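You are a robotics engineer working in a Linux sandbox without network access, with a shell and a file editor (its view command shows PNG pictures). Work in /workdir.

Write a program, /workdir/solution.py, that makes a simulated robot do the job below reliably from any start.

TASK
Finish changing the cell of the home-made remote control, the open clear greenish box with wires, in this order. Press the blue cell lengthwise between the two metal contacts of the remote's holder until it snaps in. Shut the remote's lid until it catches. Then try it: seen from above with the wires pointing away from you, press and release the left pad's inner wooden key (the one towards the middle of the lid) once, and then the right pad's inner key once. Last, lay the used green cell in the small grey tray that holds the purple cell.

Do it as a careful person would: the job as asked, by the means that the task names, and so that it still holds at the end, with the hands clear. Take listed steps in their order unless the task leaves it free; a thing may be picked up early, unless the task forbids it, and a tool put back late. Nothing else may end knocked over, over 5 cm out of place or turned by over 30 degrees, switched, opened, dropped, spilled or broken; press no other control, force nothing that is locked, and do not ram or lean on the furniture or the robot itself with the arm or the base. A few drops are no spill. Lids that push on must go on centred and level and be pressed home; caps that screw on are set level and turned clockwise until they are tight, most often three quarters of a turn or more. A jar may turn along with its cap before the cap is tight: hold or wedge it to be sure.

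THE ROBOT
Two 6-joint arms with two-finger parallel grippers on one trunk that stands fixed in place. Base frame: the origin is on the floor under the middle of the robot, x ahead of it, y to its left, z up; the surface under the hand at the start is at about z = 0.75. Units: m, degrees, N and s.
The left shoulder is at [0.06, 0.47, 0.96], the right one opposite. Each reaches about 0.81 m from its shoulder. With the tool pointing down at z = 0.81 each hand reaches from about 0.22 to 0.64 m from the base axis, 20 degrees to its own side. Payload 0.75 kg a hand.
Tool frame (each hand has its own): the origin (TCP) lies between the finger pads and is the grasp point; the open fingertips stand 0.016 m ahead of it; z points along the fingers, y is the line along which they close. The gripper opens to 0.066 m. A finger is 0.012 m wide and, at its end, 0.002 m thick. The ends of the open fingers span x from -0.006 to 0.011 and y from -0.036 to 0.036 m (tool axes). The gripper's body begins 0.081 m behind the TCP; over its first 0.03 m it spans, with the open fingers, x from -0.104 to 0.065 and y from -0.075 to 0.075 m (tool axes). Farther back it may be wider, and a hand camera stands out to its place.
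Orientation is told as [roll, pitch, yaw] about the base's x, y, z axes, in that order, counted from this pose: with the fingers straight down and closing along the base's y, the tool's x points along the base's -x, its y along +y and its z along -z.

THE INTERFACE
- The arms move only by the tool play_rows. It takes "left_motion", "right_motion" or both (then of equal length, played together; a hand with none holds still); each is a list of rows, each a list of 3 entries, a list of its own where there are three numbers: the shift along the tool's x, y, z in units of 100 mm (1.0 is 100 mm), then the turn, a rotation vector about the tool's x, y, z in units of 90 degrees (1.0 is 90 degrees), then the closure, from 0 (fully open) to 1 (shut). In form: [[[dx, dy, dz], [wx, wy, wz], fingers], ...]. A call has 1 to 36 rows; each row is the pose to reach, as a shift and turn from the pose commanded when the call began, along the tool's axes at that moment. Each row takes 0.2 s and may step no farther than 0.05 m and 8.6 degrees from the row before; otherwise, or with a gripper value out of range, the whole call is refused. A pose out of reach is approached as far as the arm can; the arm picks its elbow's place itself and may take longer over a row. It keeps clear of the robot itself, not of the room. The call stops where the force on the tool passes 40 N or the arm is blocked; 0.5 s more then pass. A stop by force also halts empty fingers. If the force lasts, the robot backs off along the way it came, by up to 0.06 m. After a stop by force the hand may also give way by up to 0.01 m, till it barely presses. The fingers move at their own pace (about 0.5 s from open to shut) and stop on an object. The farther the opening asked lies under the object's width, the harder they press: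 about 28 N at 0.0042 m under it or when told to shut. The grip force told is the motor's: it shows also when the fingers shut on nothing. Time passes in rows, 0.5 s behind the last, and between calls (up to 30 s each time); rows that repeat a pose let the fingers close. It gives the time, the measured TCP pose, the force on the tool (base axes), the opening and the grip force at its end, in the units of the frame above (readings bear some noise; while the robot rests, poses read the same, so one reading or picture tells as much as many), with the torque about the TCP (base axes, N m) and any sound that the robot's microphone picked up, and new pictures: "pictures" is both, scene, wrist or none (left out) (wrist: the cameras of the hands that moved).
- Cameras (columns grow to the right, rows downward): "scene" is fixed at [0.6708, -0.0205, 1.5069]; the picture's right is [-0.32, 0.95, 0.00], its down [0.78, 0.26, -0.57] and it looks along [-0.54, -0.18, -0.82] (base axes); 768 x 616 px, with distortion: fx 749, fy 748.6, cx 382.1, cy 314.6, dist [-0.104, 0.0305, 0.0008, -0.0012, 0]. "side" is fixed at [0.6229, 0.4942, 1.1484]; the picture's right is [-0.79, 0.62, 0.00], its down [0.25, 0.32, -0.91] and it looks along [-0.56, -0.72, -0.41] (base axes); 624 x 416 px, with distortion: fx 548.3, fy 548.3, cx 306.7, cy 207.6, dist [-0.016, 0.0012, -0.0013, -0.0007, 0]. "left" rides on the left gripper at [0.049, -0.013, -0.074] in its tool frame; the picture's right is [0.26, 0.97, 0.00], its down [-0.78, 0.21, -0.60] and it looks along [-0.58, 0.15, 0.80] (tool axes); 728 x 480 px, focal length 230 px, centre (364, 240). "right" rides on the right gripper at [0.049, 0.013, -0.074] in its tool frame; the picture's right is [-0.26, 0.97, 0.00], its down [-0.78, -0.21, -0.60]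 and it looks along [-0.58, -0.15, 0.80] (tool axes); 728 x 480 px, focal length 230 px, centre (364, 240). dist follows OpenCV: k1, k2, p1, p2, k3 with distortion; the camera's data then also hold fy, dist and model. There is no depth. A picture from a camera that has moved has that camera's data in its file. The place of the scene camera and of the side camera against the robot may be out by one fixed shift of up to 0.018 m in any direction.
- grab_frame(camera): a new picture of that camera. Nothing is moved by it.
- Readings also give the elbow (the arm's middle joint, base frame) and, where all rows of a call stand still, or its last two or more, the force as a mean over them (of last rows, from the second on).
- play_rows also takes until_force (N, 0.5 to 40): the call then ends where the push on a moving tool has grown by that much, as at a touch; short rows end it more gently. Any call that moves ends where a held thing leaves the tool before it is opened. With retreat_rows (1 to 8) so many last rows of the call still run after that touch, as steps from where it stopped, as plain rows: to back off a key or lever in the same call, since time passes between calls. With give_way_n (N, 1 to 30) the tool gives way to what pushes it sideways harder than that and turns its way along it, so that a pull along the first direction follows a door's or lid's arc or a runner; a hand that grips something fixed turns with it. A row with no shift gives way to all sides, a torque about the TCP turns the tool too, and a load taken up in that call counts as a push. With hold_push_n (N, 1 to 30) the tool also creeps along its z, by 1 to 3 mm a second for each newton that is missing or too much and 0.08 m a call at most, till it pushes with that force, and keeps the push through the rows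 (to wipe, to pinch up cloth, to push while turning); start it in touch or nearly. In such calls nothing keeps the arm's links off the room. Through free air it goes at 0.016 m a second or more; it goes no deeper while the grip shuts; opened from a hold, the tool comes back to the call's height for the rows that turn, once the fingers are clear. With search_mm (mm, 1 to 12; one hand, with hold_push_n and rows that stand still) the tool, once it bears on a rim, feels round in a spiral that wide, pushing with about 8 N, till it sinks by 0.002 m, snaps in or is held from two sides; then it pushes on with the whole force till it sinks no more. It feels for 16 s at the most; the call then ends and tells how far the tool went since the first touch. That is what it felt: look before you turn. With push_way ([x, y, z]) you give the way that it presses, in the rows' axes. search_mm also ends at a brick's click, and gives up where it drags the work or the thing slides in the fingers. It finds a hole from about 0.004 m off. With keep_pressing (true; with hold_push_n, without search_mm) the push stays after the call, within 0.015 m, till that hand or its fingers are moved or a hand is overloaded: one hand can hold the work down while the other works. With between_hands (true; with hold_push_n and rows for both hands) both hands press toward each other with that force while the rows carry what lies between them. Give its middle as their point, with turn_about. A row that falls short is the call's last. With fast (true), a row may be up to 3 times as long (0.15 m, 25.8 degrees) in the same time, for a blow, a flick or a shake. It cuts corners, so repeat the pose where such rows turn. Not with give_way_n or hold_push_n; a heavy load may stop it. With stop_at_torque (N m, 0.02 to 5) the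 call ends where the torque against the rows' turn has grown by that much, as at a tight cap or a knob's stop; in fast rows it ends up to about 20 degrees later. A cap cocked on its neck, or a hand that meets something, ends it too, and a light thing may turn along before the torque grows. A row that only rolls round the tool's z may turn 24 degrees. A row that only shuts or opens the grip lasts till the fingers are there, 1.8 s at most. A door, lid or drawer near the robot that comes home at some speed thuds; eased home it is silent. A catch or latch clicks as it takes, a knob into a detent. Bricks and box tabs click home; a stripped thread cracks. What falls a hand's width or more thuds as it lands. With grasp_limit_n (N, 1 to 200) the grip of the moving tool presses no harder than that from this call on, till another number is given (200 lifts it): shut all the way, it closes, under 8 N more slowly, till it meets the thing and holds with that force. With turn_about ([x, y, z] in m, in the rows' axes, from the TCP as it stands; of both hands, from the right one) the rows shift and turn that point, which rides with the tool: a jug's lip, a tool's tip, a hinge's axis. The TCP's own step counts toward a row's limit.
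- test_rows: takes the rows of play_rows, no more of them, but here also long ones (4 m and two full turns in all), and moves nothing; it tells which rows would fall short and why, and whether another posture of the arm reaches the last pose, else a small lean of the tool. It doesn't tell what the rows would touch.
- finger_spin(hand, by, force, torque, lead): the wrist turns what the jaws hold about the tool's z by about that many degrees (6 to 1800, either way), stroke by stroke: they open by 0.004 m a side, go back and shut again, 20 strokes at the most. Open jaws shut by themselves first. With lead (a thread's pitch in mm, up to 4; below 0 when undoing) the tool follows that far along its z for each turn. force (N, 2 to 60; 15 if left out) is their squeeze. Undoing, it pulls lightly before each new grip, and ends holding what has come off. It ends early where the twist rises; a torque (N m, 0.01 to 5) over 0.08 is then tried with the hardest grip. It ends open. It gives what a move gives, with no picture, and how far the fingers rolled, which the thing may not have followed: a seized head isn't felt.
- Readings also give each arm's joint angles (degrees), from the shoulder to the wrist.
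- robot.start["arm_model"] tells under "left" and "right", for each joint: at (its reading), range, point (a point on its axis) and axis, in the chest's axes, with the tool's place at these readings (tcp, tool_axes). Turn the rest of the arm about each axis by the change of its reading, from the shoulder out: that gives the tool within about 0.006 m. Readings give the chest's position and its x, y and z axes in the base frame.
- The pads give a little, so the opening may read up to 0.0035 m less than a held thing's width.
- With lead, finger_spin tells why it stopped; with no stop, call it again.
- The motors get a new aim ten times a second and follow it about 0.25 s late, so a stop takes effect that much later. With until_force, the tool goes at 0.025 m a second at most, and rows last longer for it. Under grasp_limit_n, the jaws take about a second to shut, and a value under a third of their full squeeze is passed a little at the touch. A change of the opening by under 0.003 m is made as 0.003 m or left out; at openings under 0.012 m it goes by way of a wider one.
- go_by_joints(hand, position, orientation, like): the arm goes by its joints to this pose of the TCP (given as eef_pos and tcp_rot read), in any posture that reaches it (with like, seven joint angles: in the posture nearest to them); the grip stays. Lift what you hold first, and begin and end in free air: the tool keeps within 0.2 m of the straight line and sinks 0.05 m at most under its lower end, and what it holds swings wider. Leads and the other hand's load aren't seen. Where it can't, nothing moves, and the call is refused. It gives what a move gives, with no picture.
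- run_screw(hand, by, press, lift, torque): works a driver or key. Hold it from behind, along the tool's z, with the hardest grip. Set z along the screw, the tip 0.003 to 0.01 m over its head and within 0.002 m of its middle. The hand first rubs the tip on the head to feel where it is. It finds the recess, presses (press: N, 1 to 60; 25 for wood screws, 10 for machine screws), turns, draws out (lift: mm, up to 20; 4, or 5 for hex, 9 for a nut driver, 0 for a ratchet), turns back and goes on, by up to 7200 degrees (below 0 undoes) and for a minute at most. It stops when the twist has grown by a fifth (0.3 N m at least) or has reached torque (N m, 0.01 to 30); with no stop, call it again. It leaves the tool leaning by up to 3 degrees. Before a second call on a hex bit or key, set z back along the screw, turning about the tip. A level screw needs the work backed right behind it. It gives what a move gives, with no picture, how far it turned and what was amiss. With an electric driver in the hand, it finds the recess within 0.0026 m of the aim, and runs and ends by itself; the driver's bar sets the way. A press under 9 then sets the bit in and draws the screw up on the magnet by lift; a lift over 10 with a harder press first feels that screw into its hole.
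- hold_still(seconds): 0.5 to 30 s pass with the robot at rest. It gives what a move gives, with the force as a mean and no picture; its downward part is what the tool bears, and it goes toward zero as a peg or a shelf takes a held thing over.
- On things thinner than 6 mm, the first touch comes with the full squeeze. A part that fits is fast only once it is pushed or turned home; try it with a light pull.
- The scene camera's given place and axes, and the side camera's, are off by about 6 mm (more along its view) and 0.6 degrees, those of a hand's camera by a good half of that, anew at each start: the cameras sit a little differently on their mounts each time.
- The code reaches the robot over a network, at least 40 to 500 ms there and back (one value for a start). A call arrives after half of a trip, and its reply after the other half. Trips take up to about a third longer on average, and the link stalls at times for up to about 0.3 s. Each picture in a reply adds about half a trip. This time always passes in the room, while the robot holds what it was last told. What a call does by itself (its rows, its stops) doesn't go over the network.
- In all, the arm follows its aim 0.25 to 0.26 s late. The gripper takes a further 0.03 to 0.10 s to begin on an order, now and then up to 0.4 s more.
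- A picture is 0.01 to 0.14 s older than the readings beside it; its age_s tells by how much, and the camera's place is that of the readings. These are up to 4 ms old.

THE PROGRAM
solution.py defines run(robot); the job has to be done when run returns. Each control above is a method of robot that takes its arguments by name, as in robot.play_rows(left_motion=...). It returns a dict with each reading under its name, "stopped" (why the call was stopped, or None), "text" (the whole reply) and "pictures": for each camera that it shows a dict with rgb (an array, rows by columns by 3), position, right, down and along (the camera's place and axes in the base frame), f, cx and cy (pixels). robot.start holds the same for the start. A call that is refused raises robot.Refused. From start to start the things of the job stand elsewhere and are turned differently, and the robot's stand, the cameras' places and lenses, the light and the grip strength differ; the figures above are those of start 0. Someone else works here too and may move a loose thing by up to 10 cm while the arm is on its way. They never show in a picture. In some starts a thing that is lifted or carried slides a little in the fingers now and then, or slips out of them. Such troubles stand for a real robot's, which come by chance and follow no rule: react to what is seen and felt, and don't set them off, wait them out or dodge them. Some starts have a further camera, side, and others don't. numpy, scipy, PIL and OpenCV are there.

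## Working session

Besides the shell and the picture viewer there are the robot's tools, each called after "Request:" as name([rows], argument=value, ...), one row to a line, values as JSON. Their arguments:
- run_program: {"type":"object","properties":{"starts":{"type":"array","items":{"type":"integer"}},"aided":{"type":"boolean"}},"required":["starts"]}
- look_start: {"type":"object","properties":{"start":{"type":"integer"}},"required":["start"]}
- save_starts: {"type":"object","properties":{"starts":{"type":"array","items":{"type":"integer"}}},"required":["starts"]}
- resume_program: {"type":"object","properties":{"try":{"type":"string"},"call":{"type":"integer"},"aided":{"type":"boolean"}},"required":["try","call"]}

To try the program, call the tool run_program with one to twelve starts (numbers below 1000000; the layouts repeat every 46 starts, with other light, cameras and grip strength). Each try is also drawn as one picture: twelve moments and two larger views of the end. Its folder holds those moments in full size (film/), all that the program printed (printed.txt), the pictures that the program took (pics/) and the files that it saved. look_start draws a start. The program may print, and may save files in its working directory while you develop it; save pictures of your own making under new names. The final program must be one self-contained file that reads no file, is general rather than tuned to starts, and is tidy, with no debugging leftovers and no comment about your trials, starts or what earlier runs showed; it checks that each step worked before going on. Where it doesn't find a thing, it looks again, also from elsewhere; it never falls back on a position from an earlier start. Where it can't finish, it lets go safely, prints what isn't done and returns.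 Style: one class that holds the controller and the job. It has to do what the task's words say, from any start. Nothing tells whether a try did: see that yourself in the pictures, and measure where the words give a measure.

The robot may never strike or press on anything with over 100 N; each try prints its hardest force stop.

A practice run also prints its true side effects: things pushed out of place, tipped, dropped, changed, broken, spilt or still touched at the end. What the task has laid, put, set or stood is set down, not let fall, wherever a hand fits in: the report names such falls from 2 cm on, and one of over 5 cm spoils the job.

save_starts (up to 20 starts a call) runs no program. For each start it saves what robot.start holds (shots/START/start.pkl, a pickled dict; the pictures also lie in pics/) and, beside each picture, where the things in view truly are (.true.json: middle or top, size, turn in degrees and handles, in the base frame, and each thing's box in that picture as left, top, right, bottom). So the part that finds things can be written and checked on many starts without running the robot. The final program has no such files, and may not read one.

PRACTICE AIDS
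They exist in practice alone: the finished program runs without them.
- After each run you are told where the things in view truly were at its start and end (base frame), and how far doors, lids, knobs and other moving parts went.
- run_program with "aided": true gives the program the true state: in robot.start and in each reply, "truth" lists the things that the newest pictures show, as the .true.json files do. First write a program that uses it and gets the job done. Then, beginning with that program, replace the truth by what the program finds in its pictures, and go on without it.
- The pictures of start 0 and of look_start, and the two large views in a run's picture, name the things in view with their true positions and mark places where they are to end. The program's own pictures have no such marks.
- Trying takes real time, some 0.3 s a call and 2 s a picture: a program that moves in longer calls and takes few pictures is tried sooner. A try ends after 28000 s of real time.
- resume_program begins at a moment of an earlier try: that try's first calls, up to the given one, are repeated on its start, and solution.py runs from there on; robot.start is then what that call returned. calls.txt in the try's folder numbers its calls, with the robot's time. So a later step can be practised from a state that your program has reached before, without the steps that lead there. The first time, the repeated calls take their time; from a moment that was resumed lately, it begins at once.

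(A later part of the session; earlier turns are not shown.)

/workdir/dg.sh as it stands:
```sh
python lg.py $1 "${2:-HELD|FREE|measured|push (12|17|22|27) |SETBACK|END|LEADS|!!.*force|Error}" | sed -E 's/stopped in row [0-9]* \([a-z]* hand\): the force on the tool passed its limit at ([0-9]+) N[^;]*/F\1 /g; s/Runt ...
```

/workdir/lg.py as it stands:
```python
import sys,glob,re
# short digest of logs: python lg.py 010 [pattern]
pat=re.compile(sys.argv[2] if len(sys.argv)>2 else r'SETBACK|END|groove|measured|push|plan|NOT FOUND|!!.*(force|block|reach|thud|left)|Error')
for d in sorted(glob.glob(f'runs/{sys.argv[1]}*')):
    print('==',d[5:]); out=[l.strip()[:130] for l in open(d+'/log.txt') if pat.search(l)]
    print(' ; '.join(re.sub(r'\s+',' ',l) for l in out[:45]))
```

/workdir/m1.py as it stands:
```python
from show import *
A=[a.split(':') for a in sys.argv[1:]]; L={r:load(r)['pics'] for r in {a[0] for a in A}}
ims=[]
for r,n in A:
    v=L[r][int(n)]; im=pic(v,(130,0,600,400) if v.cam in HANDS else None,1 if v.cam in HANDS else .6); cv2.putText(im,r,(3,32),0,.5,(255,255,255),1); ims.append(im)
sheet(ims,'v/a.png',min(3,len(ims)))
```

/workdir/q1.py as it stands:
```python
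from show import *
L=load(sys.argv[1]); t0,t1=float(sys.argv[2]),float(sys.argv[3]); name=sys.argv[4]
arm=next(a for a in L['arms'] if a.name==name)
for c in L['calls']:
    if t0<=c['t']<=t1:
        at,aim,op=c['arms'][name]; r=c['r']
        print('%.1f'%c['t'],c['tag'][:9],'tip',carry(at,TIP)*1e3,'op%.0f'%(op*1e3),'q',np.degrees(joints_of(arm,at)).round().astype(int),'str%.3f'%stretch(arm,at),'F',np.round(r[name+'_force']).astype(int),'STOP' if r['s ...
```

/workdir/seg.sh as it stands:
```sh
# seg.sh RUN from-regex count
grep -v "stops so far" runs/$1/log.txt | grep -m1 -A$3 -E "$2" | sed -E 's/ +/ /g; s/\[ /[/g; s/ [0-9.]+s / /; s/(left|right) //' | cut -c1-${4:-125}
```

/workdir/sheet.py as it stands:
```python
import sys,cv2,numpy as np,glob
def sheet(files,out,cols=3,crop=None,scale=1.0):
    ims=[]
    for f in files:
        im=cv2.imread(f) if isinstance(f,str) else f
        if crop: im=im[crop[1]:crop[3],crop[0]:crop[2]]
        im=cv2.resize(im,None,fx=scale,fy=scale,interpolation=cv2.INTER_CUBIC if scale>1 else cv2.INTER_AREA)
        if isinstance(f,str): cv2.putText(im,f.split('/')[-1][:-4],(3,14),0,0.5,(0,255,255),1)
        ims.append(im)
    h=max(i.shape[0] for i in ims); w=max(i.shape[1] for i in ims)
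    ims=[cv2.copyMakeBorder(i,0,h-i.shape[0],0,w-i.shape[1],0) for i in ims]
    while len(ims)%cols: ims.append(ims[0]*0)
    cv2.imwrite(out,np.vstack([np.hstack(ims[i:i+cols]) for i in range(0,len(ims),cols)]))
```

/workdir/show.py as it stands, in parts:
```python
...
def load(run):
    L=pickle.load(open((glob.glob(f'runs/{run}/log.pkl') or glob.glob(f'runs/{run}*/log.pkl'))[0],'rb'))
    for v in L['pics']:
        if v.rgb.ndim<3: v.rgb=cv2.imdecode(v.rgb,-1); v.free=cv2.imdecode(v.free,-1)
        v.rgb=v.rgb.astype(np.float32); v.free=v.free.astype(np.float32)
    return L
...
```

Request:
run_program(starts=[4,5,7,11,12,13,17,25], aided=true)

```text
start 4: the program ran to its end; ended at 1228 s after 565 calls; force stops 0; side effects: remote was dropped, not set down; picture: runs/022_start4/film.png
truly, at the start (base frame, m): remote control middle [0.34, -0.123, 0.76], turned 101.0 degrees; remote control lid middle [0.4, -0.111, 0.792], turned to 120.2 degrees (shut 0.0, open 125.0); left pad inner key middle [0.411, -0.127, 0.795], slid to -0.0 (shut 0.0, open 0.002); right pad inner key middle [0.404, -0.087, 0.797], slid to -0.0 (shut 0.0, open 0.002); lithium cell middle [0.247, 0.02, 0.757], turned -177.0 degrees; cell tray top [0.34, 0.05, 0.753], turned -90.0 degrees; left pad forward key middle [0.421, -0.139, 0.808], slid to -0.0 (shut 0.0, open 0.002); left pad outer key middle [0.417, -0.154, 0.797], slid to -0.0 (shut 0.0, open 0.002); left pad reverse key middle [0.408, -0.142, 0.785], slid to -0.0 (shut 0.0, open 0.002); lithium cell middle [0.3, -0.22, 0.757], turned -90.0 degrees; right pad forward key middle [0.408, -0.073, 0.809], slid to -0.0 (shut 0.0, open 0.002); lithium cell middle [0.364, 0.05, 0.761], turned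 -89.0 degrees; cell tray middle [0.34, 0.05, 0.757], turned -90.0 degrees; right pad outer key middle [0.398, -0.063, 0.796], slid to -0.0 (shut 0.0, open 0.002); right pad reverse key middle [0.395, -0.077, 0.785], slid to -0.0 (shut 0.0, open 0.002); near gear motor flag middle [0.295, -0.032, 0.755], turned to 0.0 degrees (shut 0.0, open 360.0)
truly, at the end (base frame, m): remote control middle [0.237, 0.023, 0.771], turned 60.0 degrees; remote control lid middle [0.238, 0.02, 0.781], turned to -0.0 degrees (shut 0.0, open 125.0); left pad inner key middle [0.224, 0.007, 0.784], slid to -0.0 (shut 0.0, open 0.002); right pad inner key middle [0.243, 0.043, 0.79], slid to -0.0 (shut 0.0, open 0.002); cell tray top [0.344, 0.055, 0.753], turned -96.0 degrees; spare motor middle [0.385, -0.46, 0.758], turned -30.0 degrees; craft stick offcut middle [0.375, 0.45, 0.751], turned -18.0 degrees; solder coil middle [0.44, -0.49, 0.754], turned -90.0 degrees; spare motor middle [0.39, -0.56, 0.758], turned -110.0 degrees; cardboard plate middle [0.45, 0.34, 0.751], turned -86.0 degrees; cardboard plate middle [0.45, 0.52, 0.751], turned -97.0 degrees; craft stick offcut middle [0.375, 0.252, 0.751], turned 10.0 degrees; near gear motor flag middle [0.313, -0.206, 0.755], turned to -0.0 degrees (shut 0.0, open 360.0); brass tip cleaner middle [0.525, -0.465, 0.761], turned -90.0 degrees; craft stick offcut middle [0.525, 0.435, 0.751], turned -75.0 degrees; near gear motor middle [0.309, -0.184, 0.755], turned 8.0 degrees
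truly, parts that move: remote control lid turns from 0 (shut) to 125 (open) degrees: 120.2 at the start, -0 to 125 on the way, -0 at the end; left pad inner key slides from 0 (shut) to 2 (open) mm: -0 at the start, -0 to -0 on the way, -0 at the end; right pad inner key slides from 0 (shut) to 2 (open) mm: -0 at the start, -0 to -0 on the way, -0 at the end; left pad forward key slides from 0 (shut) to 2 (open) mm: -0 at the start, -0 to -0 on the way, -0 at the end; left pad outer key slides from 0 (shut) to 2 (open) mm: -0 at the start, -0 to -0 on the way, -0 at the end; left pad reverse key slides from 0 (shut) to 2 (open) mm: -0 at the start, -0 to -0 on the way, -0 at the end; right pad forward key slides from 0 (shut) to 2 (open) mm: -0 at the start, -0 to -0 on the way, -0 at the end; right pad outer key slides from 0 (shut) to 2 (open) mm: -0 at the start, -0 to -0 on the way, -0 at the end
Setback: the remote is not where it was.
Setback: the remote is not where it was.
Setback: the blue cell is not in the remote.
Setback: the green cell was not found.
Setback: the green cell was not found.
Setback: the green cell was not found.
Setback: the green cell was not found.
Setback: the green cell was not found.
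Setback: the green cell was not found.
Setback: the green cell was not found.
Setback: the green cell was not found.
Setback: the green cell was not found.
Not done: lay the green cell in the tray.

start 5: the program ran to its end; ended at 206 s after 154 calls; force stops 0; side effects: none; picture: runs/022_start5/film.png
truly, at the start (base frame, m): remote control middle [0.401, -0.044, 0.76], turned -139.0 degrees; remote control lid middle [0.361, 0.003, 0.792], turned to 120.2 degrees (shut 0.0, open 125.0); left pad inner key middle [0.369, 0.02, 0.795], slid to -0.0 (shut 0.0, open 0.002); right pad inner key middle [0.338, -0.006, 0.797], slid to -0.0 (shut 0.0, open 0.002); lithium cell middle [0.291, 0.015, 0.757], turned 98.0 degrees; cell tray top [0.39, 0.1, 0.753], turned -90.0 degrees; left pad forward key middle [0.375, 0.034, 0.808], slid to -0.0 (shut 0.0, open 0.002); left pad outer key middle [0.39, 0.039, 0.797], slid to -0.0 (shut 0.0, open 0.002); lithium cell middle [0.414, 0.1, 0.761], turned -89.0 degrees; cell tray middle [0.39, 0.1, 0.757], turned -90.0 degrees; left pad reverse key middle [0.384, 0.024, 0.785], slid to -0.0 (shut 0.0, open 0.002); right pad forward key middle [0.324, -0.009, 0.809], slid to -0.0 (shut 0.0, open 0.002); craft stick middle [0.49, 0.185, 0.751], turned -87.0 degrees; craft stick middle [0.497, 0.212, 0.751], turned -80.0 degrees; craft stick middle [0.504, 0.239, 0.751], turned -87.0 degrees; craft stick offcut middle [0.425, 0.302, 0.751], turned 10.0 degrees
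truly, at the end (base frame, m): remote control middle [0.4, -0.049, 0.76], turned -137.0 degrees; remote control lid middle [0.399, -0.047, 0.77], turned to -0.0 degrees (shut 0.0, open 125.0); left pad inner key middle [0.417, -0.04, 0.775], slid to -0.0 (shut 0.0, open 0.002); right pad inner key middle [0.388, -0.069, 0.775], slid to -0.0 (shut 0.0, open 0.002); lithium cell middle [0.392, 0.101, 0.761], turned 90.0 degrees; cell tray top [0.387, 0.1, 0.753], turned -90.0 degrees; spare motor middle [0.435, -0.41, 0.758], turned -30.0 degrees; wire snippet middle [0.415, -0.469, 0.751], turned -20.0 degrees; craft stick offcut middle [0.425, 0.5, 0.751], turned -18.0 degrees; spare motor middle [0.44, -0.51, 0.758], turned -110.0 degrees; craft stick offcut middle [0.425, 0.302, 0.751], turned 10.0 degrees; solder coil middle [0.49, -0.44, 0.754], turned -90.0 degrees; cardboard plate middle [0.5, 0.39, 0.751], turned -86.0 degrees; craft stick middle [0.49, 0.266, 0.751], turned -82.0 degrees; cardboard plate middle [0.5, 0.57, 0.751], turned -97.0 degrees; craft stick middle [0.504, 0.239, 0.751], turned -87.0 degrees
truly, parts that move: remote control lid turns from 0 (shut) to 125 (open) degrees: 120.2 at the start, -0 to 121.8 on the way, -0 at the end; left pad inner key slides from 0 (shut) to 2 (open) mm: -0 at the start, -0 to -0 on the way, -0 at the end; right pad inner key slides from 0 (shut) to 2 (open) mm: -0 at the start, -0 to -0 on the way, -0 at the end; left pad forward key slides from 0 (shut) to 2 (open) mm: -0 at the start, -0 to -0 on the way, -0 at the end; left pad outer key slides from 0 (shut) to 2 (open) mm: -0 at the start, -0 to -0 on the way, -0 at the end; left pad reverse key slides from 0 (shut) to 2 (open) mm: -0 at the start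, -0 to -0 on the way, -0 at the end; right pad forward key slides from 0 (shut) to 2 (open) mm: -0 at the start, -0 to -0 on the way, -0 at the end; near small motor flag turns from 0 (shut) to 360 (open) degrees: -0 at the start, -0 to 49678.5 on the way, 49678.5 at the end
The job is done.

start 7: the program ran to its end; ended at 402 s after 228 calls; force stops 0; side effects: none; picture: runs/022_start7/film.png
truly, at the start (base frame, m): remote control middle [0.512, 0.024, 0.76], turned 102.0 degrees; remote control lid middle [0.572, 0.037, 0.792], turned to 120.2 degrees (shut 0.0, open 125.0); left pad inner key middle [0.583, 0.021, 0.795], slid to -0.0 (shut 0.0, open 0.002); right pad inner key middle [0.575, 0.061, 0.797], slid to -0.0 (shut 0.0, open 0.002); lithium cell middle [0.324, 0.022, 0.757], turned 74.0 degrees; cell tray top [0.39, 0.05, 0.753], turned -90.0 degrees; blue and red wire middle [0.399, 0.057, 0.768]; green and black wire middle [0.401, 0.057, 0.769]; near gear motor middle [0.447, 0.103, 0.755], turned -57.0 degrees; craft stick offcut middle [0.425, 0.252, 0.751], turned 10.0 degrees; near small motor middle [0.455, 0.084, 0.758], turned -76.0 degrees; near small motor flag middle [0.46, 0.085, 0.758], turned to -0.0 degrees (shut 0.0, open 360.0); lithium cell middle [0.414, 0.05, 0.761], turned -89.0 degrees; craft stick middle [0.49, 0.135, 0.751], turned -87.0 degrees; cell tray middle [0.39, 0.05, 0.757], turned -90.0 degrees; craft stick middle [0.497, 0.162, 0.751], turned -80.0 degrees
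truly, at the end (base frame, m): remote control middle [0.482, 0.014, 0.76], turned 112.0 degrees; remote control lid middle [0.484, 0.013, 0.77], turned to -0.0 degrees (shut 0.0, open 125.0); left pad inner key middle [0.484, -0.006, 0.775], slid to -0.0 (shut 0.0, open 0.002); right pad inner key middle [0.468, 0.031, 0.775], slid to -0.0 (shut 0.0, open 0.002); lithium cell middle [0.39, 0.047, 0.761], turned -91.0 degrees; cell tray top [0.39, 0.05, 0.753], turned -90.0 degrees; craft stick offcut middle [0.425, 0.45, 0.751], turned -18.0 degrees; spare motor middle [0.435, -0.46, 0.758], turned -30.0 degrees; spare motor middle [0.44, -0.56, 0.758], turned -110.0 degrees; solder coil middle [0.49, -0.49, 0.754], turned -90.0 degrees; craft stick offcut middle [0.425, 0.252, 0.751], turned 10.0 degrees; cardboard plate middle [0.5, 0.34, 0.751], turned -86.0 degrees; cardboard plate middle [0.5, 0.52, 0.751], turned -97.0 degrees; brass tip cleaner middle [0.575, -0.465, 0.761], turned -90.0 degrees; craft stick offcut middle [0.575, 0.435, 0.751], turned -75.0 degrees; craft stick middle [0.49, 0.216, 0.751], turned -82.0 degrees
truly, parts that move: remote control lid turns from 0 (shut) to 125 (open) degrees: 120.2 at the start, -0 to 122.9 on the way, -0 at the end; left pad inner key slides from 0 (shut) to 2 (open) mm: -0 at the start, -0 to -0 on the way, -0 at the end; right pad inner key slides from 0 (shut) to 2 (open) mm: -0 at the start, -0 to -0 on the way, -0 at the end; near small motor flag turns from 0 (shut) to 360 (open) degrees: -0 at the start, -0 to 53781.4 on the way, 53781.4 at the end; far gear motor flag turns from 0 (shut) to 360 (open) degrees: -0 at the start, -0 to -0 on the way, -0 at the end; right pad forward key slides from 0 (shut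) to 2 (open) mm: -0 at the start, -0 to -0 on the way, -0 at the end; right pad outer key slides from 0 (shut) to 2 (open) mm: -0 at the start, -0 to -0 on the way, -0 at the end; left pad forward key slides from 0 (shut) to 2 (open) mm: -0 at the start, -0 to -0 on the way, -0 at the end
The job is done.

start 11: the program ran to its end; ended at 265 s after 184 calls; force stops 0; side effects: none; picture: runs/022_start11/film.png
truly, at the start (base frame, m): remote control middle [0.398, 0.001, 0.76], turned -163.0 degrees; remote control lid middle [0.38, 0.059, 0.792], turned to 120.2 degrees (shut 0.0, open 125.0); left pad inner key middle [0.395, 0.072, 0.795], slid to -0.0 (shut 0.0, open 0.002); right pad inner key middle [0.356, 0.061, 0.797], slid to -0.0 (shut 0.0, open 0.002); lithium cell middle [0.305, 0.048, 0.757], turned 98.0 degrees; cell tray top [0.39, 0.15, 0.753], turned -90.0 degrees; left pad forward key middle [0.406, 0.083, 0.808], slid to -0.0 (shut 0.0, open 0.002); lithium cell middle [0.414, 0.15, 0.761], turned -89.0 degrees; left pad outer key middle [0.421, 0.081, 0.797], slid to -0.0 (shut 0.0, open 0.002); craft stick middle [0.49, 0.235, 0.751], turned -87.0 degrees; cell tray middle [0.39, 0.15, 0.757], turned -90.0 degrees; craft stick middle [0.497, 0.262, 0.751], turned -80.0 degrees; craft stick middle [0.504, 0.289, 0.751], turned -87.0 degrees; right pad forward key middle [0.342, 0.064, 0.809], slid to -0.0 (shut 0.0, open 0.002); craft stick offcut middle [0.425, 0.352, 0.751], turned 10.0 degrees; craft stick middle [0.49, 0.316, 0.751], turned -82.0 degrees
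truly, at the end (base frame, m): remote control middle [0.395, 0.003, 0.76], turned -161.0 degrees; remote control lid middle [0.395, 0.004, 0.77], turned to -0.0 degrees (shut 0.0, open 125.0); left pad inner key middle [0.414, 0.004, 0.775], slid to -0.0 (shut 0.0, open 0.002); right pad inner key middle [0.376, -0.011, 0.775], slid to -0.0 (shut 0.0, open 0.002); lithium cell middle [0.391, 0.153, 0.761], turned 89.0 degrees; cell tray top [0.39, 0.149, 0.753], turned -90.0 degrees; spare motor middle [0.44, -0.46, 0.758], turned -110.0 degrees; spare motor middle [0.435, -0.36, 0.758], turned -30.0 degrees; craft stick offcut middle [0.425, 0.352, 0.751], turned 10.0 degrees; solder coil middle [0.49, -0.39, 0.754], turned -90.0 degrees; cardboard plate middle [0.5, 0.44, 0.751], turned -86.0 degrees; craft stick middle [0.49, 0.316, 0.751], turned -82.0 degrees; craft stick middle [0.504, 0.289, 0.751], turned -87.0 degrees; pliers middle [0.454, -0.632, 0.756], turned -78.0 degrees; craft stick middle [0.497, 0.262, 0.751], turned -80.0 degrees; craft stick middle [0.49, 0.235, 0.751], turned -87.0 degrees
truly, parts that move: remote control lid turns from 0 (shut) to 125 (open) degrees: 120.2 at the start, -0 to 121.5 on the way, -0 at the end; left pad inner key slides from 0 (shut) to 2 (open) mm: -0 at the start, -0 to -0 on the way, -0 at the end; right pad inner key slides from 0 (shut) to 2 (open) mm: -0 at the start, -0 to -0 on the way, -0 at the end; left pad forward key slides from 0 (shut) to 2 (open) mm: -0 at the start, -0 to -0 on the way, -0 at the end; left pad outer key slides from 0 (shut) to 2 (open) mm: -0 at the start, -0 to -0 on the way, -0 at the end; right pad forward key slides from 0 (shut) to 2 (open) mm: -0 at the start, -0 to -0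 on the way, -0 at the end; near small motor flag turns from 0 (shut) to 360 (open) degrees: -0 at the start, -0 to 54443.8 on the way, 54443.8 at the end; near gear motor flag turns from 0 (shut) to 360 (open) degrees: 0 at the start, 0 to 0 on the way, 0 at the end
The job is done.

start 12: the program ran to its end; ended at 233 s after 180 calls; force stops 0; side effects: none; picture: runs/022_start12/film.png
truly, at the start (base frame, m): remote control middle [0.391, -0.203, 0.76], turned -87.0 degrees; remote control lid middle [0.33, -0.205, 0.792], turned to 120.2 degrees (shut 0.0, open 125.0); left pad inner key middle [0.321, -0.188, 0.795], slid to -0.0 (shut 0.0, open 0.002); right pad inner key middle [0.322, -0.228, 0.797], slid to -0.0 (shut 0.0, open 0.002); lithium cell middle [0.273, -0.023, 0.757], turned 107.0 degrees; cell tray top [0.34, 0.05, 0.753], turned -90.0 degrees; right pad forward key middle [0.316, -0.241, 0.809], slid to -0.0 (shut 0.0, open 0.002); right pad outer key middle [0.324, -0.253, 0.796], slid to -0.0 (shut 0.0, open 0.002); right pad reverse key middle [0.33, -0.24, 0.785], slid to -0.0 (shut 0.0, open 0.002); lithium cell middle [0.364, 0.05, 0.761], turned -89.0 degrees; left pad forward key middle [0.314, -0.175, 0.808], slid to -0.0 (shut 0.0, open 0.002); cell tray middle [0.34, 0.05, 0.757], turned -90.0 degrees; near gear motor flag middle [0.421, -0.3, 0.755], turned to 0.0 degrees (shut 0.0, open 360.0); lithium cell middle [0.3, -0.22, 0.757], turned -90.0 degrees; left pad reverse key middle [0.327, -0.173, 0.785], slid to -0.0 (shut 0.0, open 0.002); left pad outer key middle [0.319, -0.16, 0.797], slid to -0.0 (shut 0.0, open 0.002)
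truly, at the end (base frame, m): remote control middle [0.431, -0.212, 0.76], turned -85.0 degrees; remote control lid middle [0.429, -0.211, 0.77], turned to -0.0 degrees (shut 0.0, open 125.0); left pad inner key middle [0.434, -0.193, 0.775], slid to -0.0 (shut 0.0, open 0.002); right pad inner key middle [0.439, -0.233, 0.775], slid to -0.0 (shut 0.0, open 0.002); lithium cell middle [0.339, 0.055, 0.761], turned 88.0 degrees; cell tray top [0.34, 0.05, 0.753], turned -90.0 degrees; spare motor middle [0.385, -0.46, 0.758], turned -30.0 degrees; spare motor shaft middle [0.394, -0.444, 0.758], turned to -0.0 degrees (shut 0.0, open 360.0); craft stick offcut middle [0.375, 0.45, 0.751], turned -18.0 degrees; wire snippet middle [0.41, -0.429, 0.751], turned -70.0 degrees; wire snippet middle [0.365, -0.519, 0.751], turned -20.0 degrees; solder coil middle [0.44, -0.49, 0.754], turned -90.0 degrees; spare motor middle [0.39, -0.56, 0.758], turned -110.0 degrees; near gear motor flag middle [0.421, -0.3, 0.755], turned to 0.0 degrees (shut 0.0, open 360.0); cardboard plate middle [0.45, 0.34, 0.751], turned -86.0 degrees; cardboard plate middle [0.45, 0.52, 0.751], turned -97.0 degrees
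truly, parts that move: remote control lid turns from 0 (shut) to 125 (open) degrees: 120.2 at the start, -0 to 122.1 on the way, -0 at the end; left pad inner key slides from 0 (shut) to 2 (open) mm: -0 at the start, -0 to -0 on the way, -0 at the end; right pad inner key slides from 0 (shut) to 2 (open) mm: -0 at the start, -0 to -0 on the way, -0 at the end; right pad forward key slides from 0 (shut) to 2 (open) mm: -0 at the start, -0 to -0 on the way, -0 at the end; right pad outer key slides from 0 (shut) to 2 (open) mm: -0 at the start, -0 to -0 on the way, -0 at the end; right pad reverse key slides from 0 (shut) to 2 (open) mm: -0 at the start, -0 to -0 on the way, -0 at the end; left pad forward key slides from 0 (shut) to 2 (open) mm: -0 at the start, -0 to -0 on the way, -0 at the end; near gear motor flag turns from 0 (shut) to 360 (open) degrees: 0 at the start, 0 to 0 on the way, 0 at the end
The job is done.

start 13: the program ran to its end; ended at 235 s after 174 calls; force stops 0; side effects: none; picture: runs/022_start13/film.png
truly, at the start (base frame, m): remote control middle [0.389, -0.119, 0.76], turned -3.0 degrees; remote control lid middle [0.385, -0.18, 0.792], turned to 120.2 degrees (shut 0.0, open 125.0); left pad inner key middle [0.367, -0.187, 0.795], slid to -0.0 (shut 0.0, open 0.002); right pad inner key middle [0.407, -0.19, 0.797], slid to -0.0 (shut 0.0, open 0.002); lithium cell middle [0.248, 0.044, 0.757], turned 22.0 degrees; cell tray top [0.34, 0.1, 0.753], turned -90.0 degrees; lithium cell middle [0.364, 0.1, 0.761], turned -89.0 degrees; cell tray middle [0.34, 0.1, 0.757], turned -90.0 degrees; far small motor middle [0.406, -0.028, 0.758], turned 176.0 degrees; far small motor flag middle [0.406, -0.033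, 0.758], turned to -0.0 degrees (shut 0.0, open 360.0); blue and red wire middle [0.429, -0.009, 0.753]; green and black wire middle [0.428, -0.011, 0.754]; left pad forward key middle [0.353, -0.193, 0.808], slid to -0.0 (shut 0.0, open 0.002); far gear motor middle [0.426, -0.02, 0.755], turned 167.0 degrees; green and black wire middle [0.447, 0.022, 0.753]; blue and red wire middle [0.448, 0.021, 0.753]
truly, at the end (base frame, m): remote control middle [0.384, -0.113, 0.76], turned -3.0 degrees; remote control lid middle [0.383, -0.114, 0.77], turned to -0.0 degrees (shut 0.0, open 125.0); left pad inner key middle [0.366, -0.106, 0.775], slid to -0.0 (shut 0.0, open 0.002); right pad inner key middle [0.407, -0.107, 0.775], slid to -0.0 (shut 0.0, open 0.002); lithium cell middle [0.339, 0.098, 0.761], turned -90.0 degrees; cell tray top [0.34, 0.1, 0.753], turned -90.0 degrees; spare motor middle [0.385, -0.41, 0.758], turned -30.0 degrees; spare motor shaft middle [0.394, -0.394, 0.758], turned to -0.0 degrees (shut 0.0, open 360.0); wire snippet middle [0.365, -0.469, 0.751], turned -20.0 degrees; craft stick offcut middle [0.375, 0.5, 0.751], turned -18.0 degrees; spare motor middle [0.39, -0.51, 0.758], turned -110.0 degrees; wire snippet middle [0.41, -0.379, 0.751], turned -70.0 degrees; solder coil middle [0.44, -0.44, 0.754], turned -90.0 degrees; craft stick offcut middle [0.375, 0.302, 0.751], turned 10.0 degrees; cardboard plate middle [0.45, 0.39, 0.751], turned -86.0 degrees; craft stick middle [0.44, 0.266, 0.751], turned -82.0 degrees
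truly, parts that move: remote control lid turns from 0 (shut) to 125 (open) degrees: 120.2 at the start, -0 to 121.9 on the way, -0 at the end; left pad inner key slides from 0 (shut) to 2 (open) mm: -0 at the start, -0 to -0 on the way, -0 at the end; right pad inner key slides from 0 (shut) to 2 (open) mm: -0 at the start, -0 to -0 on the way, -0 at the end; far small motor flag turns from 0 (shut) to 360 (open) degrees: -0 at the start, -0 to 46904 on the way, 46904 at the end; left pad forward key slides from 0 (shut) to 2 (open) mm: -0 at the start, -0 to -0 on the way, -0 at the end; left pad outer key slides from 0 (shut) to 2 (open) mm: -0 at the start, -0 to -0 on the way, -0 at the end; right pad forward key slides from 0 (shut) to 2 (open) mm: -0 at the start, -0 to -0 on the way, -0 at the end; left pad reverse key slides from 0 (shut) to 2 (open) mm: -0 at the start, -0 to -0 on the way, -0 at the end
The job is done.

start 17: the program ran to its end; ended at 248 s after 182 calls; force stops 0; side effects: none; picture: runs/022_start17/film.png
truly, at the start (base frame, m): remote control middle [0.428, 0.038, 0.76], turned 9.0 degrees; remote control lid middle [0.436, -0.023, 0.792], turned to 120.2 degrees (shut 0.0, open 125.0); left pad inner key middle [0.42, -0.033, 0.795], slid to -0.0 (shut 0.0, open 0.002); right pad inner key middle [0.46, -0.028, 0.797], slid to -0.0 (shut 0.0, open 0.002); lithium cell middle [0.28, 0.076, 0.757], turned 19.0 degrees; cell tray top [0.34, 0.15, 0.753], turned -90.0 degrees; left pad forward key middle [0.408, -0.042, 0.808], slid to -0.0 (shut 0.0, open 0.002); left pad outer key middle [0.392, -0.038, 0.797], slid to -0.0 (shut 0.0, open 0.002); right pad forward key middle [0.474, -0.032, 0.809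], slid to -0.0 (shut 0.0, open 0.002); left pad reverse key middle [0.405, -0.029, 0.785], slid to -0.0 (shut 0.0, open 0.002); right pad outer key middle [0.484, -0.023, 0.796], slid to -0.0 (shut 0.0, open 0.002); right pad reverse key middle [0.471, -0.019, 0.785], slid to -0.0 (shut 0.0, open 0.002); lithium cell middle [0.3, -0.12, 0.757], turned -90.0 degrees; lithium cell middle [0.364, 0.15, 0.761], turned -89.0 degrees; cell tray middle [0.34, 0.15, 0.757], turned -90.0 degrees; craft stick middle [0.44, 0.235, 0.751], turned -87.0 degrees
truly, at the end (base frame, m): remote control middle [0.417, 0.054, 0.76], turned 8.0 degrees; remote control lid middle [0.416, 0.053, 0.77], turned to -0.0 degrees (shut 0.0, open 125.0); left pad inner key middle [0.398, 0.057, 0.775], slid to -0.0 (shut 0.0, open 0.002); right pad inner key middle [0.438, 0.064, 0.775], slid to -0.0 (shut 0.0, open 0.002); lithium cell middle [0.338, 0.15, 0.761], turned 89.0 degrees; cell tray top [0.341, 0.149, 0.753], turned -90.0 degrees; spare motor middle [0.39, -0.46, 0.758], turned -110.0 degrees; spare motor middle [0.385, -0.36, 0.758], turned -30.0 degrees; craft stick offcut middle [0.375, 0.352, 0.751], turned 10.0 degrees; solder coil middle [0.44, -0.39, 0.754], turned -90.0 degrees; cardboard plate middle [0.45, 0.44, 0.751], turned -86.0 degrees; craft stick offcut middle [0.375, 0.55, 0.751], turned -18.0 degrees; craft stick middle [0.44, 0.316, 0.751], turned -82.0 degrees; craft stick middle [0.454, 0.289, 0.751], turned -87.0 degrees; craft stick middle [0.447, 0.262, 0.751], turned -80.0 degrees; pliers middle [0.404, -0.632, 0.756], turned -78.0 degrees
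truly, parts that move: remote control lid turns from 0 (shut) to 125 (open) degrees: 120.2 at the start, -0 to 122.7 on the way, -0 at the end; left pad inner key slides from 0 (shut) to 2 (open) mm: -0 at the start, -0 to -0 on the way, -0 at the end; right pad inner key slides from 0 (shut) to 2 (open) mm: -0 at the start, -0 to -0 on the way, -0 at the end; left pad forward key slides from 0 (shut) to 2 (open) mm: -0 at the start, -0 to -0 on the way, -0 at the end; left pad outer key slides from 0 (shut) to 2 (open) mm: -0 at the start, -0 to -0 on the way, -0 at the end; right pad forward key slides from 0 (shut) to 2 (open) mm: -0 at the start, -0 to -0 on the way, -0 at the end; left pad reverse key slides from 0 (shut) to 2 (open) mm: -0 at the start, -0 to -0 on the way, -0 at the end; right pad outer key slides from 0 (shut) to 2 (open) mm: -0 at the start, -0 to -0 on the way, -0 at the end
The job is done.

start 25: the program ran to its end; ended at 595 s after 383 calls; force stops 0; side effects: none; picture: runs/022_start25/film.png
truly, at the start (base frame, m): remote control middle [0.565, 0.044, 0.76], turned -57.0 degrees; remote control lid middle [0.513, 0.012, 0.792], turned to 120.2 degrees (shut 0.0, open 125.0); left pad inner key middle [0.497, 0.022, 0.795], slid to -0.0 (shut 0.0, open 0.002); right pad inner key middle [0.519, -0.012, 0.797], slid to -0.0 (shut 0.0, open 0.002); lithium cell middle [0.296, 0.055, 0.757], turned 142.0 degrees; cell tray top [0.39, 0.1, 0.753], turned -90.0 degrees; lithium cell middle [0.414, 0.1, 0.761], turned -89.0 degrees; cell tray middle [0.39, 0.1, 0.757], turned -90.0 degrees; left pad outer key middle [0.482, 0.045, 0.797], slid to -0.0 (shut 0.0, open 0.002); left pad forward key middle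 [0.484, 0.03, 0.808], slid to -0.0 (shut 0.0, open 0.002); craft stick offcut middle [0.425, 0.302, 0.751], turned 10.0 degrees; craft stick middle [0.49, 0.185, 0.751], turned -87.0 degrees; craft stick middle [0.497, 0.212, 0.751], turned -80.0 degrees; craft stick middle [0.49, 0.266, 0.751], turned -82.0 degrees; craft stick middle [0.504, 0.239, 0.751], turned -87.0 degrees; left pad reverse key middle [0.495, 0.038, 0.785], slid to -0.0 (shut 0.0, open 0.002)
truly, at the end (base frame, m): remote control middle [0.538, 0.074, 0.76], turned -59.0 degrees; remote control lid middle [0.536, 0.074, 0.77], turned to -0.0 degrees (shut 0.0, open 125.0); left pad inner key middle [0.533, 0.093, 0.775], slid to -0.0 (shut 0.0, open 0.002); right pad inner key middle [0.555, 0.059, 0.775], slid to -0.0 (shut 0.0, open 0.002); lithium cell middle [0.39, 0.104, 0.761], turned 91.0 degrees; cell tray top [0.389, 0.1, 0.753], turned -90.0 degrees; spare motor middle [0.435, -0.41, 0.758], turned -30.0 degrees; wire snippet middle [0.415, -0.469, 0.751], turned -20.0 degrees; spare motor middle [0.44, -0.51, 0.758], turned -110.0 degrees; craft stick offcut middle [0.425, 0.5, 0.751], turned -18.0 degrees; wire snippet middle [0.46, -0.38, 0.751], turned -70.0 degrees; craft stick offcut middle [0.425, 0.302, 0.751], turned 10.0 degrees; solder coil middle [0.49, -0.44, 0.754], turned -90.0 degrees; cardboard plate middle [0.5, 0.39, 0.751], turned -86.0 degrees; craft stick middle [0.49, 0.266, 0.751], turned -82.0 degrees; cardboard plate middle [0.5, 0.57, 0.751], turned -97.0 degrees
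truly, parts that move: remote control lid turns from 0 (shut) to 125 (open) degrees: 120.2 at the start, -0 to 125 on the way, -0 at the end; left pad inner key slides from 0 (shut) to 2 (open) mm: -0 at the start, -0 to 0.5 on the way, -0 at the end; right pad inner key slides from 0 (shut) to 2 (open) mm: -0 at the start, -0 to 0.1 on the way, -0 at the end; left pad outer key slides from 0 (shut) to 2 (open) mm: -0 at the start, -0 to 0.2 on the way, -0 at the end; left pad forward key slides from 0 (shut) to 2 (open) mm: -0 at the start, -0 to -0 on the way, -0 at the end; left pad reverse key slides from 0 (shut) to 2 (open) mm: -0 at the start, -0 to 1.5 on the way, -0 at the end; right pad forward key slides from 0 (shut) to 2 (open) mm: -0 at the start, -0 to -0 on the way, -0 at the end; right pad outer key slides from 0 (shut) to 2 (open) mm: -0 at the start, -0 to -0 on the way, -0 at the end
Setback: the blue cell has slid in the fingers.
Setback: the left arm was stopped (stopped in row 5 (left hand): the held thing left the tool; the commanded pose is now the measured one).
Setback: the left arm was stopped (stopped in row 6 (left hand): the held thing left the tool; the commanded pose is now the measured one).
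Setback: the blue cell has slid in the fingers.
Setback: the remote is not where it was.
Setback: the hand did not settle at the tray.
The job is done.
```

```bash
cd /workdir; ./dg.sh 022 "HELD|FREE|measured|push (12|17|22|27) |SETBACK|END|LEADS|!!.*force|Error" 620
```

```text
== 022_start11
+3.5 -4.9,0.3,21.6 -11d tip16 T-4.5,22 ; +3.5 -1.3,-0.9,20.5 -10d tip15 T-0.7,21 ; +3.5 1.5,-1.4,20.7 -9d tip15 T2.2,21 ; +3.5 1.6,-1.7,21.0 -8d tip16 T2.1,22 ; +2.5 0.6,-0.5,18.1 -1d tip13 T1.1,19 ; FREE True 0.1 ; M0.97[-0.8 -22.5 15. ] [57.3 0.4 1.5] ; push 12 'snap' L5 ; END 264.6 254 70
== 022_start12
+3.5 -1.8,1.2,18.2 -10d tip12 T-1.7,19 ; +3.5 0.8,1.2,16.7 -9d tip11 T1.3,17 ; +3.5 0.6,1.7,15.9 -8d tip10 T0.6,16 ; +2.5 0.4,2.1,15.6 -1d tip10 T0.7,16 ; +2.5 0.4,2.1,15.7 -0d tip10 T0.3,16 ; +2.5 0.4,2.2,15.9 -0d tip10 T0.2,16 ; FREE True -0.2 ; M0.99[0.3 -22. 14. ] [57.3 -0.5 -2.3] ; push 12 'snap' L1 ; END 233.1 244 72
== 022_start13
-3.5 2.9,1.7,19.7 12d tip14 T3.0,20 ; -3.5 -0.3,2.0,19.8 11d tip14 T-1.0,20 ; -3.5 -1.4,0.7,20.2 10d tip14 T-1.9,20 ; -2.5 -0.3,-0.7,16.2 1d tip11 T-0.8,16 ; FREE True 0.1 ; M0.92[-0.8 -22.6 15.2] [57.2 -0.6 3.8] ; push 12 'snap' L2 ; END 235.0 244 69
== 022_start17
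-3.5 3.6,1.4,19.8 12d tip11 T3.0,21 ; -3.5 1.5,1.4,19.3 10d tip10 T1.2,20 ; -3.5 -0.7,0.9,17.9 9d tip9 T-0.8,19 ; -3.5 -0.8,1.4,17.9 7d tip9 T-1.8,18 ; -2.5 -0.2,2.2,17.4 1d tip9 T-1.3,18 ; -2.5 -0.1,2.4,17.6 -0d tip10 T-0.3,18 ; -2.5 -0.1,2.5,17.9 0d tip10 T-0.3,19 ; FREE True 0.2 ; M0.92[0. -22.4 14.4] [57.3 -1. -0.5] ; push 12 'snap' L11 ; END 247.7 256 70
== 022_start25
SETBACK 93.7 ('the blue cell has slid in the fingers') ; !! 98.3 stopped in row 5 (left hand): the held thing left the tool; the commanded pose is now the measured one {'stopped in row 5  ; !! 194.7 stopped in row 6 (left hand): the held thing left the tool; the commanded pose is now the measured one {'stopped in row 6 ; SETBACK 195.5 ('the left arm was stopped (stopped in row 6 (left hand): the held thing left the tool; the commanded po ; SETBACK 219.4 ('the blue cell has slid in the fingers') ; SETBACK 271.8 ('the remote is not where it was') ; M1.0[-13.1 -42.1 22.8] [57.3 -0.4 -1.1] ; FREE True -6.4 ; -3.5 4.9
== 022_start4
-3.5 2.0,-0.2,19.5 12d tip12 T1.9,21 ; -3.5 0.2,-0.7,18.6 11d tip11 T0.7,20 ; -3.5 -0.9,-0.9,17.2 10d tip10 T-1.4,19 ; -2.5 -0.4,-1.2,17.3 2d tip10 T-1.4,19 ; -2.5 -0.3,-1.3,17.4 1d tip10 T-0.5,19 ; -2.5 -0.3,-1.2,17.6 0d tip10 T-1.4,19 ; FREE False -0.0 ; FREE False -0.0 ; FREE False -0.0 ; FREE False -0.0 ; FREE False -0.0 ; SETBACK 149.5 ('the remote is not where it was') ; SETBACK 180.1 ('the remote is not where it was') ; SETBACK 263.4 ('the blue cell is not in the remote') ; M0.99[-11.8 -22.1 16.1] [ 54.4 -2. -18. ] ; FREE True -0.3 ; +3.5 -2.9,-1.2,20.0 -12d tip15 T-4.5,27 ; +3.5 -0.1,-2.1,19.9 -11d tip15 
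== 022_start5
+3.5 -1.5,-2.4,21.7 -8d tip15 T-1.1,22 ; +3.5 0.9,-0.3,21.6 -7d tip15 T1.6,22 ; +3.5 1.7,0.4,21.8 -6d tip15 T1.1,22 ; +2.5 0.9,2.2,18.9 -1d tip12 T1.7,19 ; FREE True 0.1 ; M0.98[0.1 -22.3 13.9] [57.2 1.3 -2.4] ; push 12 'snap' L3 ; END 205.9 217 60
== 022_start7
+3.5 -1.6,0.1,21.0 -11d tip14 T-0.5,20 ; +3.5 0.0,0.2,22.6 -10d tip16 T1.5,22 ; +3.5 0.6,1.5,20.3 -8d tip14 T1.3,19 ; +2.5 -1.0,0.4,16.0 -1d tip11 T0.1,15 ; FREE True -0.1 ; M0.97[-0.6 -21.9 14.7] [57.2 -1.4 2.5] ; push 12 '' L17 ; M0.96[-0.4 -22.2 10.7] [57.2 -1.1 -2.4] ; push 17 'snap' L20 ; !! 194.0 stopped in row 4 (left hand): the held thing left the tool; the commanded pose is now the measured one {'stopped in row 4 ; !! 197.0 stopped in row 4 (left hand): the held thing left the tool; the commanded pose is now the measured one {'stopped in row 4 ; LEADS 18 [ 12.4 -11.3] [20.9 11.3] ; END 401.4 379 88
```

```bash
cd /workdir; ./seg.sh 022_start4 "leave_in_remote" 22 170; python q1.py 022_start4 84 150 right | cut -c1-100
```

```text
 leave_in_remote t=98/100
 32 remote [0.76] d[0.1 1.1 9.5] tip[0.9 -24.7 10.7] lid 122 rc [340 -128] 101
 FREE False -0.0
 move 107.7 1 err [-1.8 -2.1 -1.7] str 0.769 lean 4
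 move 110.8 4 err [-2.1 -3.6 -3.6] str 0.769 lean 4
 33 remote [0.14, 0.72] d[-9.1 -5.4 21.8] tip[0.6 -28.3 8.7] lid 125 rc [334 -134] 99
 FREE False -0.0
 move 120.0 4 err [-0.6 -2.6 -2.6] str 0.769 lean 4
 34 remote [0.03, 0.72] d[-8.5 -7. 23.7] tip[0.6 -28.3 8.7] lid 125 rc [334 -136] 100
 move 123.2 3 err [-1.6 -2.4 -1.8] str 0.770 lean 5
 FREE False -0.0
 move 126.1 1 err [-1.4 -2.1 -2.3] str 0.770 lean 5
 move 129.7 4 err [-1.5 -2.9 -3.3] str 0.769 lean 5
 35 remote [0.03, 0.08] NOT FOUND
 FREE False -0.0
 move 138.9 4 err [-0.4 -1.6 -2.9] str 0.770 lean 5
 36 remote [0.05, 0.72] d[-10.1 -8.4 23.8] tip[0.6 -28.3 8.8] lid 125 rc [333 -137] 100
 FREE False -0.0
 37 remote [0.06, 0.16] NOT FOUND
SETBACK 149.5 RuntimeError('the remote is not where it was')
recover t=150/191
inspect remote t=153/196
 survey remote t=153/196
84.7 lower tip [ 359.8 -113.5  766.7] op12 q [ 48 -46  88   9  39 -57] str0.719 F [ -8 -10   4] 
86.4 lower tip [ 360.  -114.1  765.7] op12 q [ 48 -46  88   8  40 -57] str0.720 F [-11 -10   2] 
88.5 insert tip [ 362.  -117.8  764.8] op12 q [ 48 -45  87   7  41 -56] str0.724 F [-10 -11   3] 
90.5 insert tip [ 363.3 -119.4  763.7] op12 q [ 48 -45  87   6  42 -55] str0.728 F [-6 -5  4] 
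92.6 insert tip [ 363.8 -123.5  762.6] op12 q [ 48 -45  86   5  43 -54] str0.731 F [-10 -11   3] 
94.4 insert tip [ 363.9 -125.6  762.2] op12 q [ 51 -42  81  -5  51 -46] str0.762 F [ -9 -11   4] 
96.3 insert tip [ 363.4 -127.1  762.1] op12 q [ 51 -42  80  -5  53 -45] str0.766 F [ -7 -10   3] 
98.1 insert tip [ 362.4 -128.6  762.6] op12 q [ 51 -41  79  -4  54 -46] str0.769 F [-8 -8  4] 
100.4 leave_in_ tip [ 362.6 -128.6  762.7] op19 q [ 51 -41  79  -4  54 -46] str0.769 F [5 8 2] 
102.4 leave_in_ tip [ 363.9 -127.5  775.7] op19 q [ 50 -43  79  -4  55 -46] str0.771 F [ 6 10 -9] 
104.8 leave_in_ tip [ 363.  -129.1  762.7] op19 q [ 50 -41  79  -4  54 -46] str0.769 F [3 4 8] 
106.3 leave_in_ tip [ 363.2 -128.8  762.5] op19 q [ 50 -41  79  -4  54 -46] str0.769 F [4 6 8] 
107.7 leave_in_ tip [ 361.2 -130.9  763.9] op13 q [ 50 -41  79  -4  55 -46] str0.770 F [ 3  3 -6] 
109.1 leave_in_ tip [ 361.9 -131.1  764.7] op13 q [ 50 -42  79  -4  55 -46] str0.769 F [10 10 -8] 
110.8 leave_in_ tip [ 359.4 -134.   774.2] op13 q [ 51 -43  79  -4  57 -46] str0.769 F [  3   3 -10]
114.0 leave_in_ tip [ 360.9 -131.8  763.6] op13 q [ 51 -41  79  -4  55 -46] str0.769 F [0 1 4] 
115.5 leave_in_ tip [ 361.2 -131.9  763.5] op13 q [ 51 -41  79  -4  55 -46] str0.770 F [-4 -4  5] 
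116.9 leave_in_ tip [ 360.7 -133.1  765.4] op13 q [ 50 -42  79  -4  55 -46] str0.769 F [ 9 12 -7] 
118.2 leave_in_ tip [ 360.6 -133.6  765.9] op13 q [ 50 -42  79  -4  56 -47] str0.770 F [ 4  6 -9] 
120.0 leave_in_ tip [ 359.7 -135.3  776.3] op13 q [ 50 -43  79  -4  57 -47] str0.769 F [ 6  6 -9] 
123.2 leave_in_ tip [ 358.9 -136.2  764.1] op13 q [ 50 -41  80  -4  56 -47] str0.769 F [-6 -7  5] 
124.8 leave_in_ tip [ 359.3 -135.3  764. ] op13 q [ 50 -41  79  -4  56 -47] str0.770 F [-6 -6  7] 
126.1 leave_in_ tip [ 357.8 -137.3  764.8] op13 q [ 50 -41  79  -4  57 -47] str0.770 F [  4   4 -11]
128.0 leave_in_ tip [ 358.2 -137.2  766.3] op13 q [ 50 -42  79  -4  57 -47] str0.769 F [ 9 10 -9] 
129.7 leave_in_ tip [ 356.5 -139.1  776.1] op13 q [ 50 -43  79  -4  58 -47] str0.769 F [  2   0 -10]
132.8 leave_in_ tip [ 357.4 -137.9  764.8] op13 q [ 50 -41  79  -4  57 -47] str0.770 F [ -8 -10   6]
134.4 leave_in_ tip [ 358.7 -135.6  764.3] op13 q [ 50 -41  79  -4  56 -47] str0.770 F [-5 -7  4] 
135.8 leave_in_ tip [ 358.1 -136.5  765.1] op13 q [ 50 -41  79  -4  57 -47] str0.770 F [  4   5 -10]
137.1 leave_in_ tip [ 358.5 -136.4  766.3] op13 q [ 50 -42  79  -4  57 -47] str0.770 F [ 7  8 -9] 
138.9 leave_in_ tip [ 358.  -136.9  776.4] op13 q [ 50 -43  79  -4  58 -47] str0.769 F [ 4  4 -9] 
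142.1 leave_in_ tip [ 358.4 -134.   767.1] op13 q [ 50 -42  79  -4  56 -47] str0.770 F [0 0 5] 
143.6 leave_in_ tip [ 358.1 -134.5  765.5] op13 q [ 50 -41  79  -4  56 -47] str0.771 F [-5 -6  3] 
145.0 leave_in_ tip [ 358.1 -134.8  767.4] op13 q [ 50 -42  79  -4  56 -47] str0.770 F [  8  11 -10]
146.3 leave_in_ tip [ 358.  -135.2  767.8] op13 q [ 50 -42  79  -4  57 -47] str0.770 F [ 4  5 -8] 
147.9 leave_in_ tip [ 357.9 -132.2  799.7] op13 q [ 51 -45  78  -3  61 -48] str0.779 F [ -1  -2 -10]
149.5  tip [ 354.4 -104.9  803.1] op14 q [ 51 -44  75   1  60 -48] str0.793 F [-11 -13   3] 
```

```bash
cd /workdir; cat > q2.py <<'E'
from show import *
import glob,os
for r in sorted(glob.glob('runs/02[12]_*/log.pkl')):
    L=pickle.load(open(r,'rb')); C=L['calls']; o=[]
    for i,c in enumerate(C):
        if c['tag'] in('let_go','leave_in_remote') and C[i-1]['tag']!=c['tag']:
            n=min(('left','right'),key=lambda n:C[i-1]['r'][n+'_opening'])
            o.append(c['tag'][:3]+' '+'>'.join('%.1f'%(1e3*k['r'][n+'_opening']) for k in C[i-1:i+2])+' g%.0f'%C[i-1]['r'][n+'_grip_force'])
    print(r[5:-8],' | '.join(o))
L=load('022_start4')
for c in L['calls']:
    if 98<c['t']<119: print(c['t'],c['r']['right_opening'],c['r']['right_grip_force'],end=' | ')
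E
python q2.py; python m1.py 022_start4:31 022_start4:32 022_start4:33
```

```text
021_start0 let 12.6>15.6>15.6 g28 | let 12.6>15.6>15.6 g29
021_start10 let 12.6>15.8>15.6 g33 | let 12.4>15.6>15.6 g33
021_start2 let 12.6>22.4>22.7 g32 | let 12.6>15.7>15.7 g33 | let 12.6>15.7>15.7 g33
021_start3 let 12.8>15.6>15.6 g20 | let 12.8>15.8>15.8 g20
021_start30 let 12.6>15.7>15.7 g25 | let 12.6>15.7>15.7 g25
021_start36 let 12.4>15.5>15.5 g31 | let 12.7>15.5>15.5 g30
021_start4 let 12.4>15.5>15.5 g33
021_start5 let 12.5>15.4>15.4 g33 | let 12.5>16.2>16.5 g33 | let 12.5>15.7>15.7 g33 | let 12.5>22.6>22.6 g33 | let 12.5>15.7>15.7 g33 | let 12.5>15.7>15.7 g33
022_start11 lea 12.6>15.7>15.7 g23 | let 12.6>15.4>15.7 g23
022_start12 lea 12.6>15.6>15.6 g33 | let 12.6>15.6>15.6 g33
022_start13 lea 12.6>15.6>15.6 g33 | let 12.6>15.6>15.6 g33
022_start17 lea 12.6>15.7>15.7 g26 | let 12.6>15.7>15.7 g27
022_start25 let 12.6>22.4>22.4 g30 | let 12.6>22.4>22.4 g30 | let 12.6>22.1>22.4 g30 | lea 12.6>15.6>15.6 g30 | let 12.6>22.8>22.4 g30 | let 12.6>15.6>15.6 g30
022_start4 lea 12.4>18.6>18.6 g33 | lea 12.7>15.5>15.5 g34
022_start5 lea 12.5>15.7>15.7 g33 | let 12.5>15.4>15.4 g33
022_start7 let 12.8>22.6>22.8 g25 | lea 12.6>15.6>15.6 g25 | let 12.6>15.6>15.6 g25
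98.1 0.0124 33.0 | 100.4 0.0186 13.7 | 102.4 0.0186 13.8 | 104.8 0.0186 13.2 | 106.3 0.0186 33.2 | 107.7 0.0127 21.4 | 109.1 0.0133 0.1 | 110.8 0.0133 0.2 | 114.0 0.0133 0.1 | 115.5 0.0127 28.8 | 116.9 0.0127 29.2 | 118.2 0.0133 0.1 | 
```

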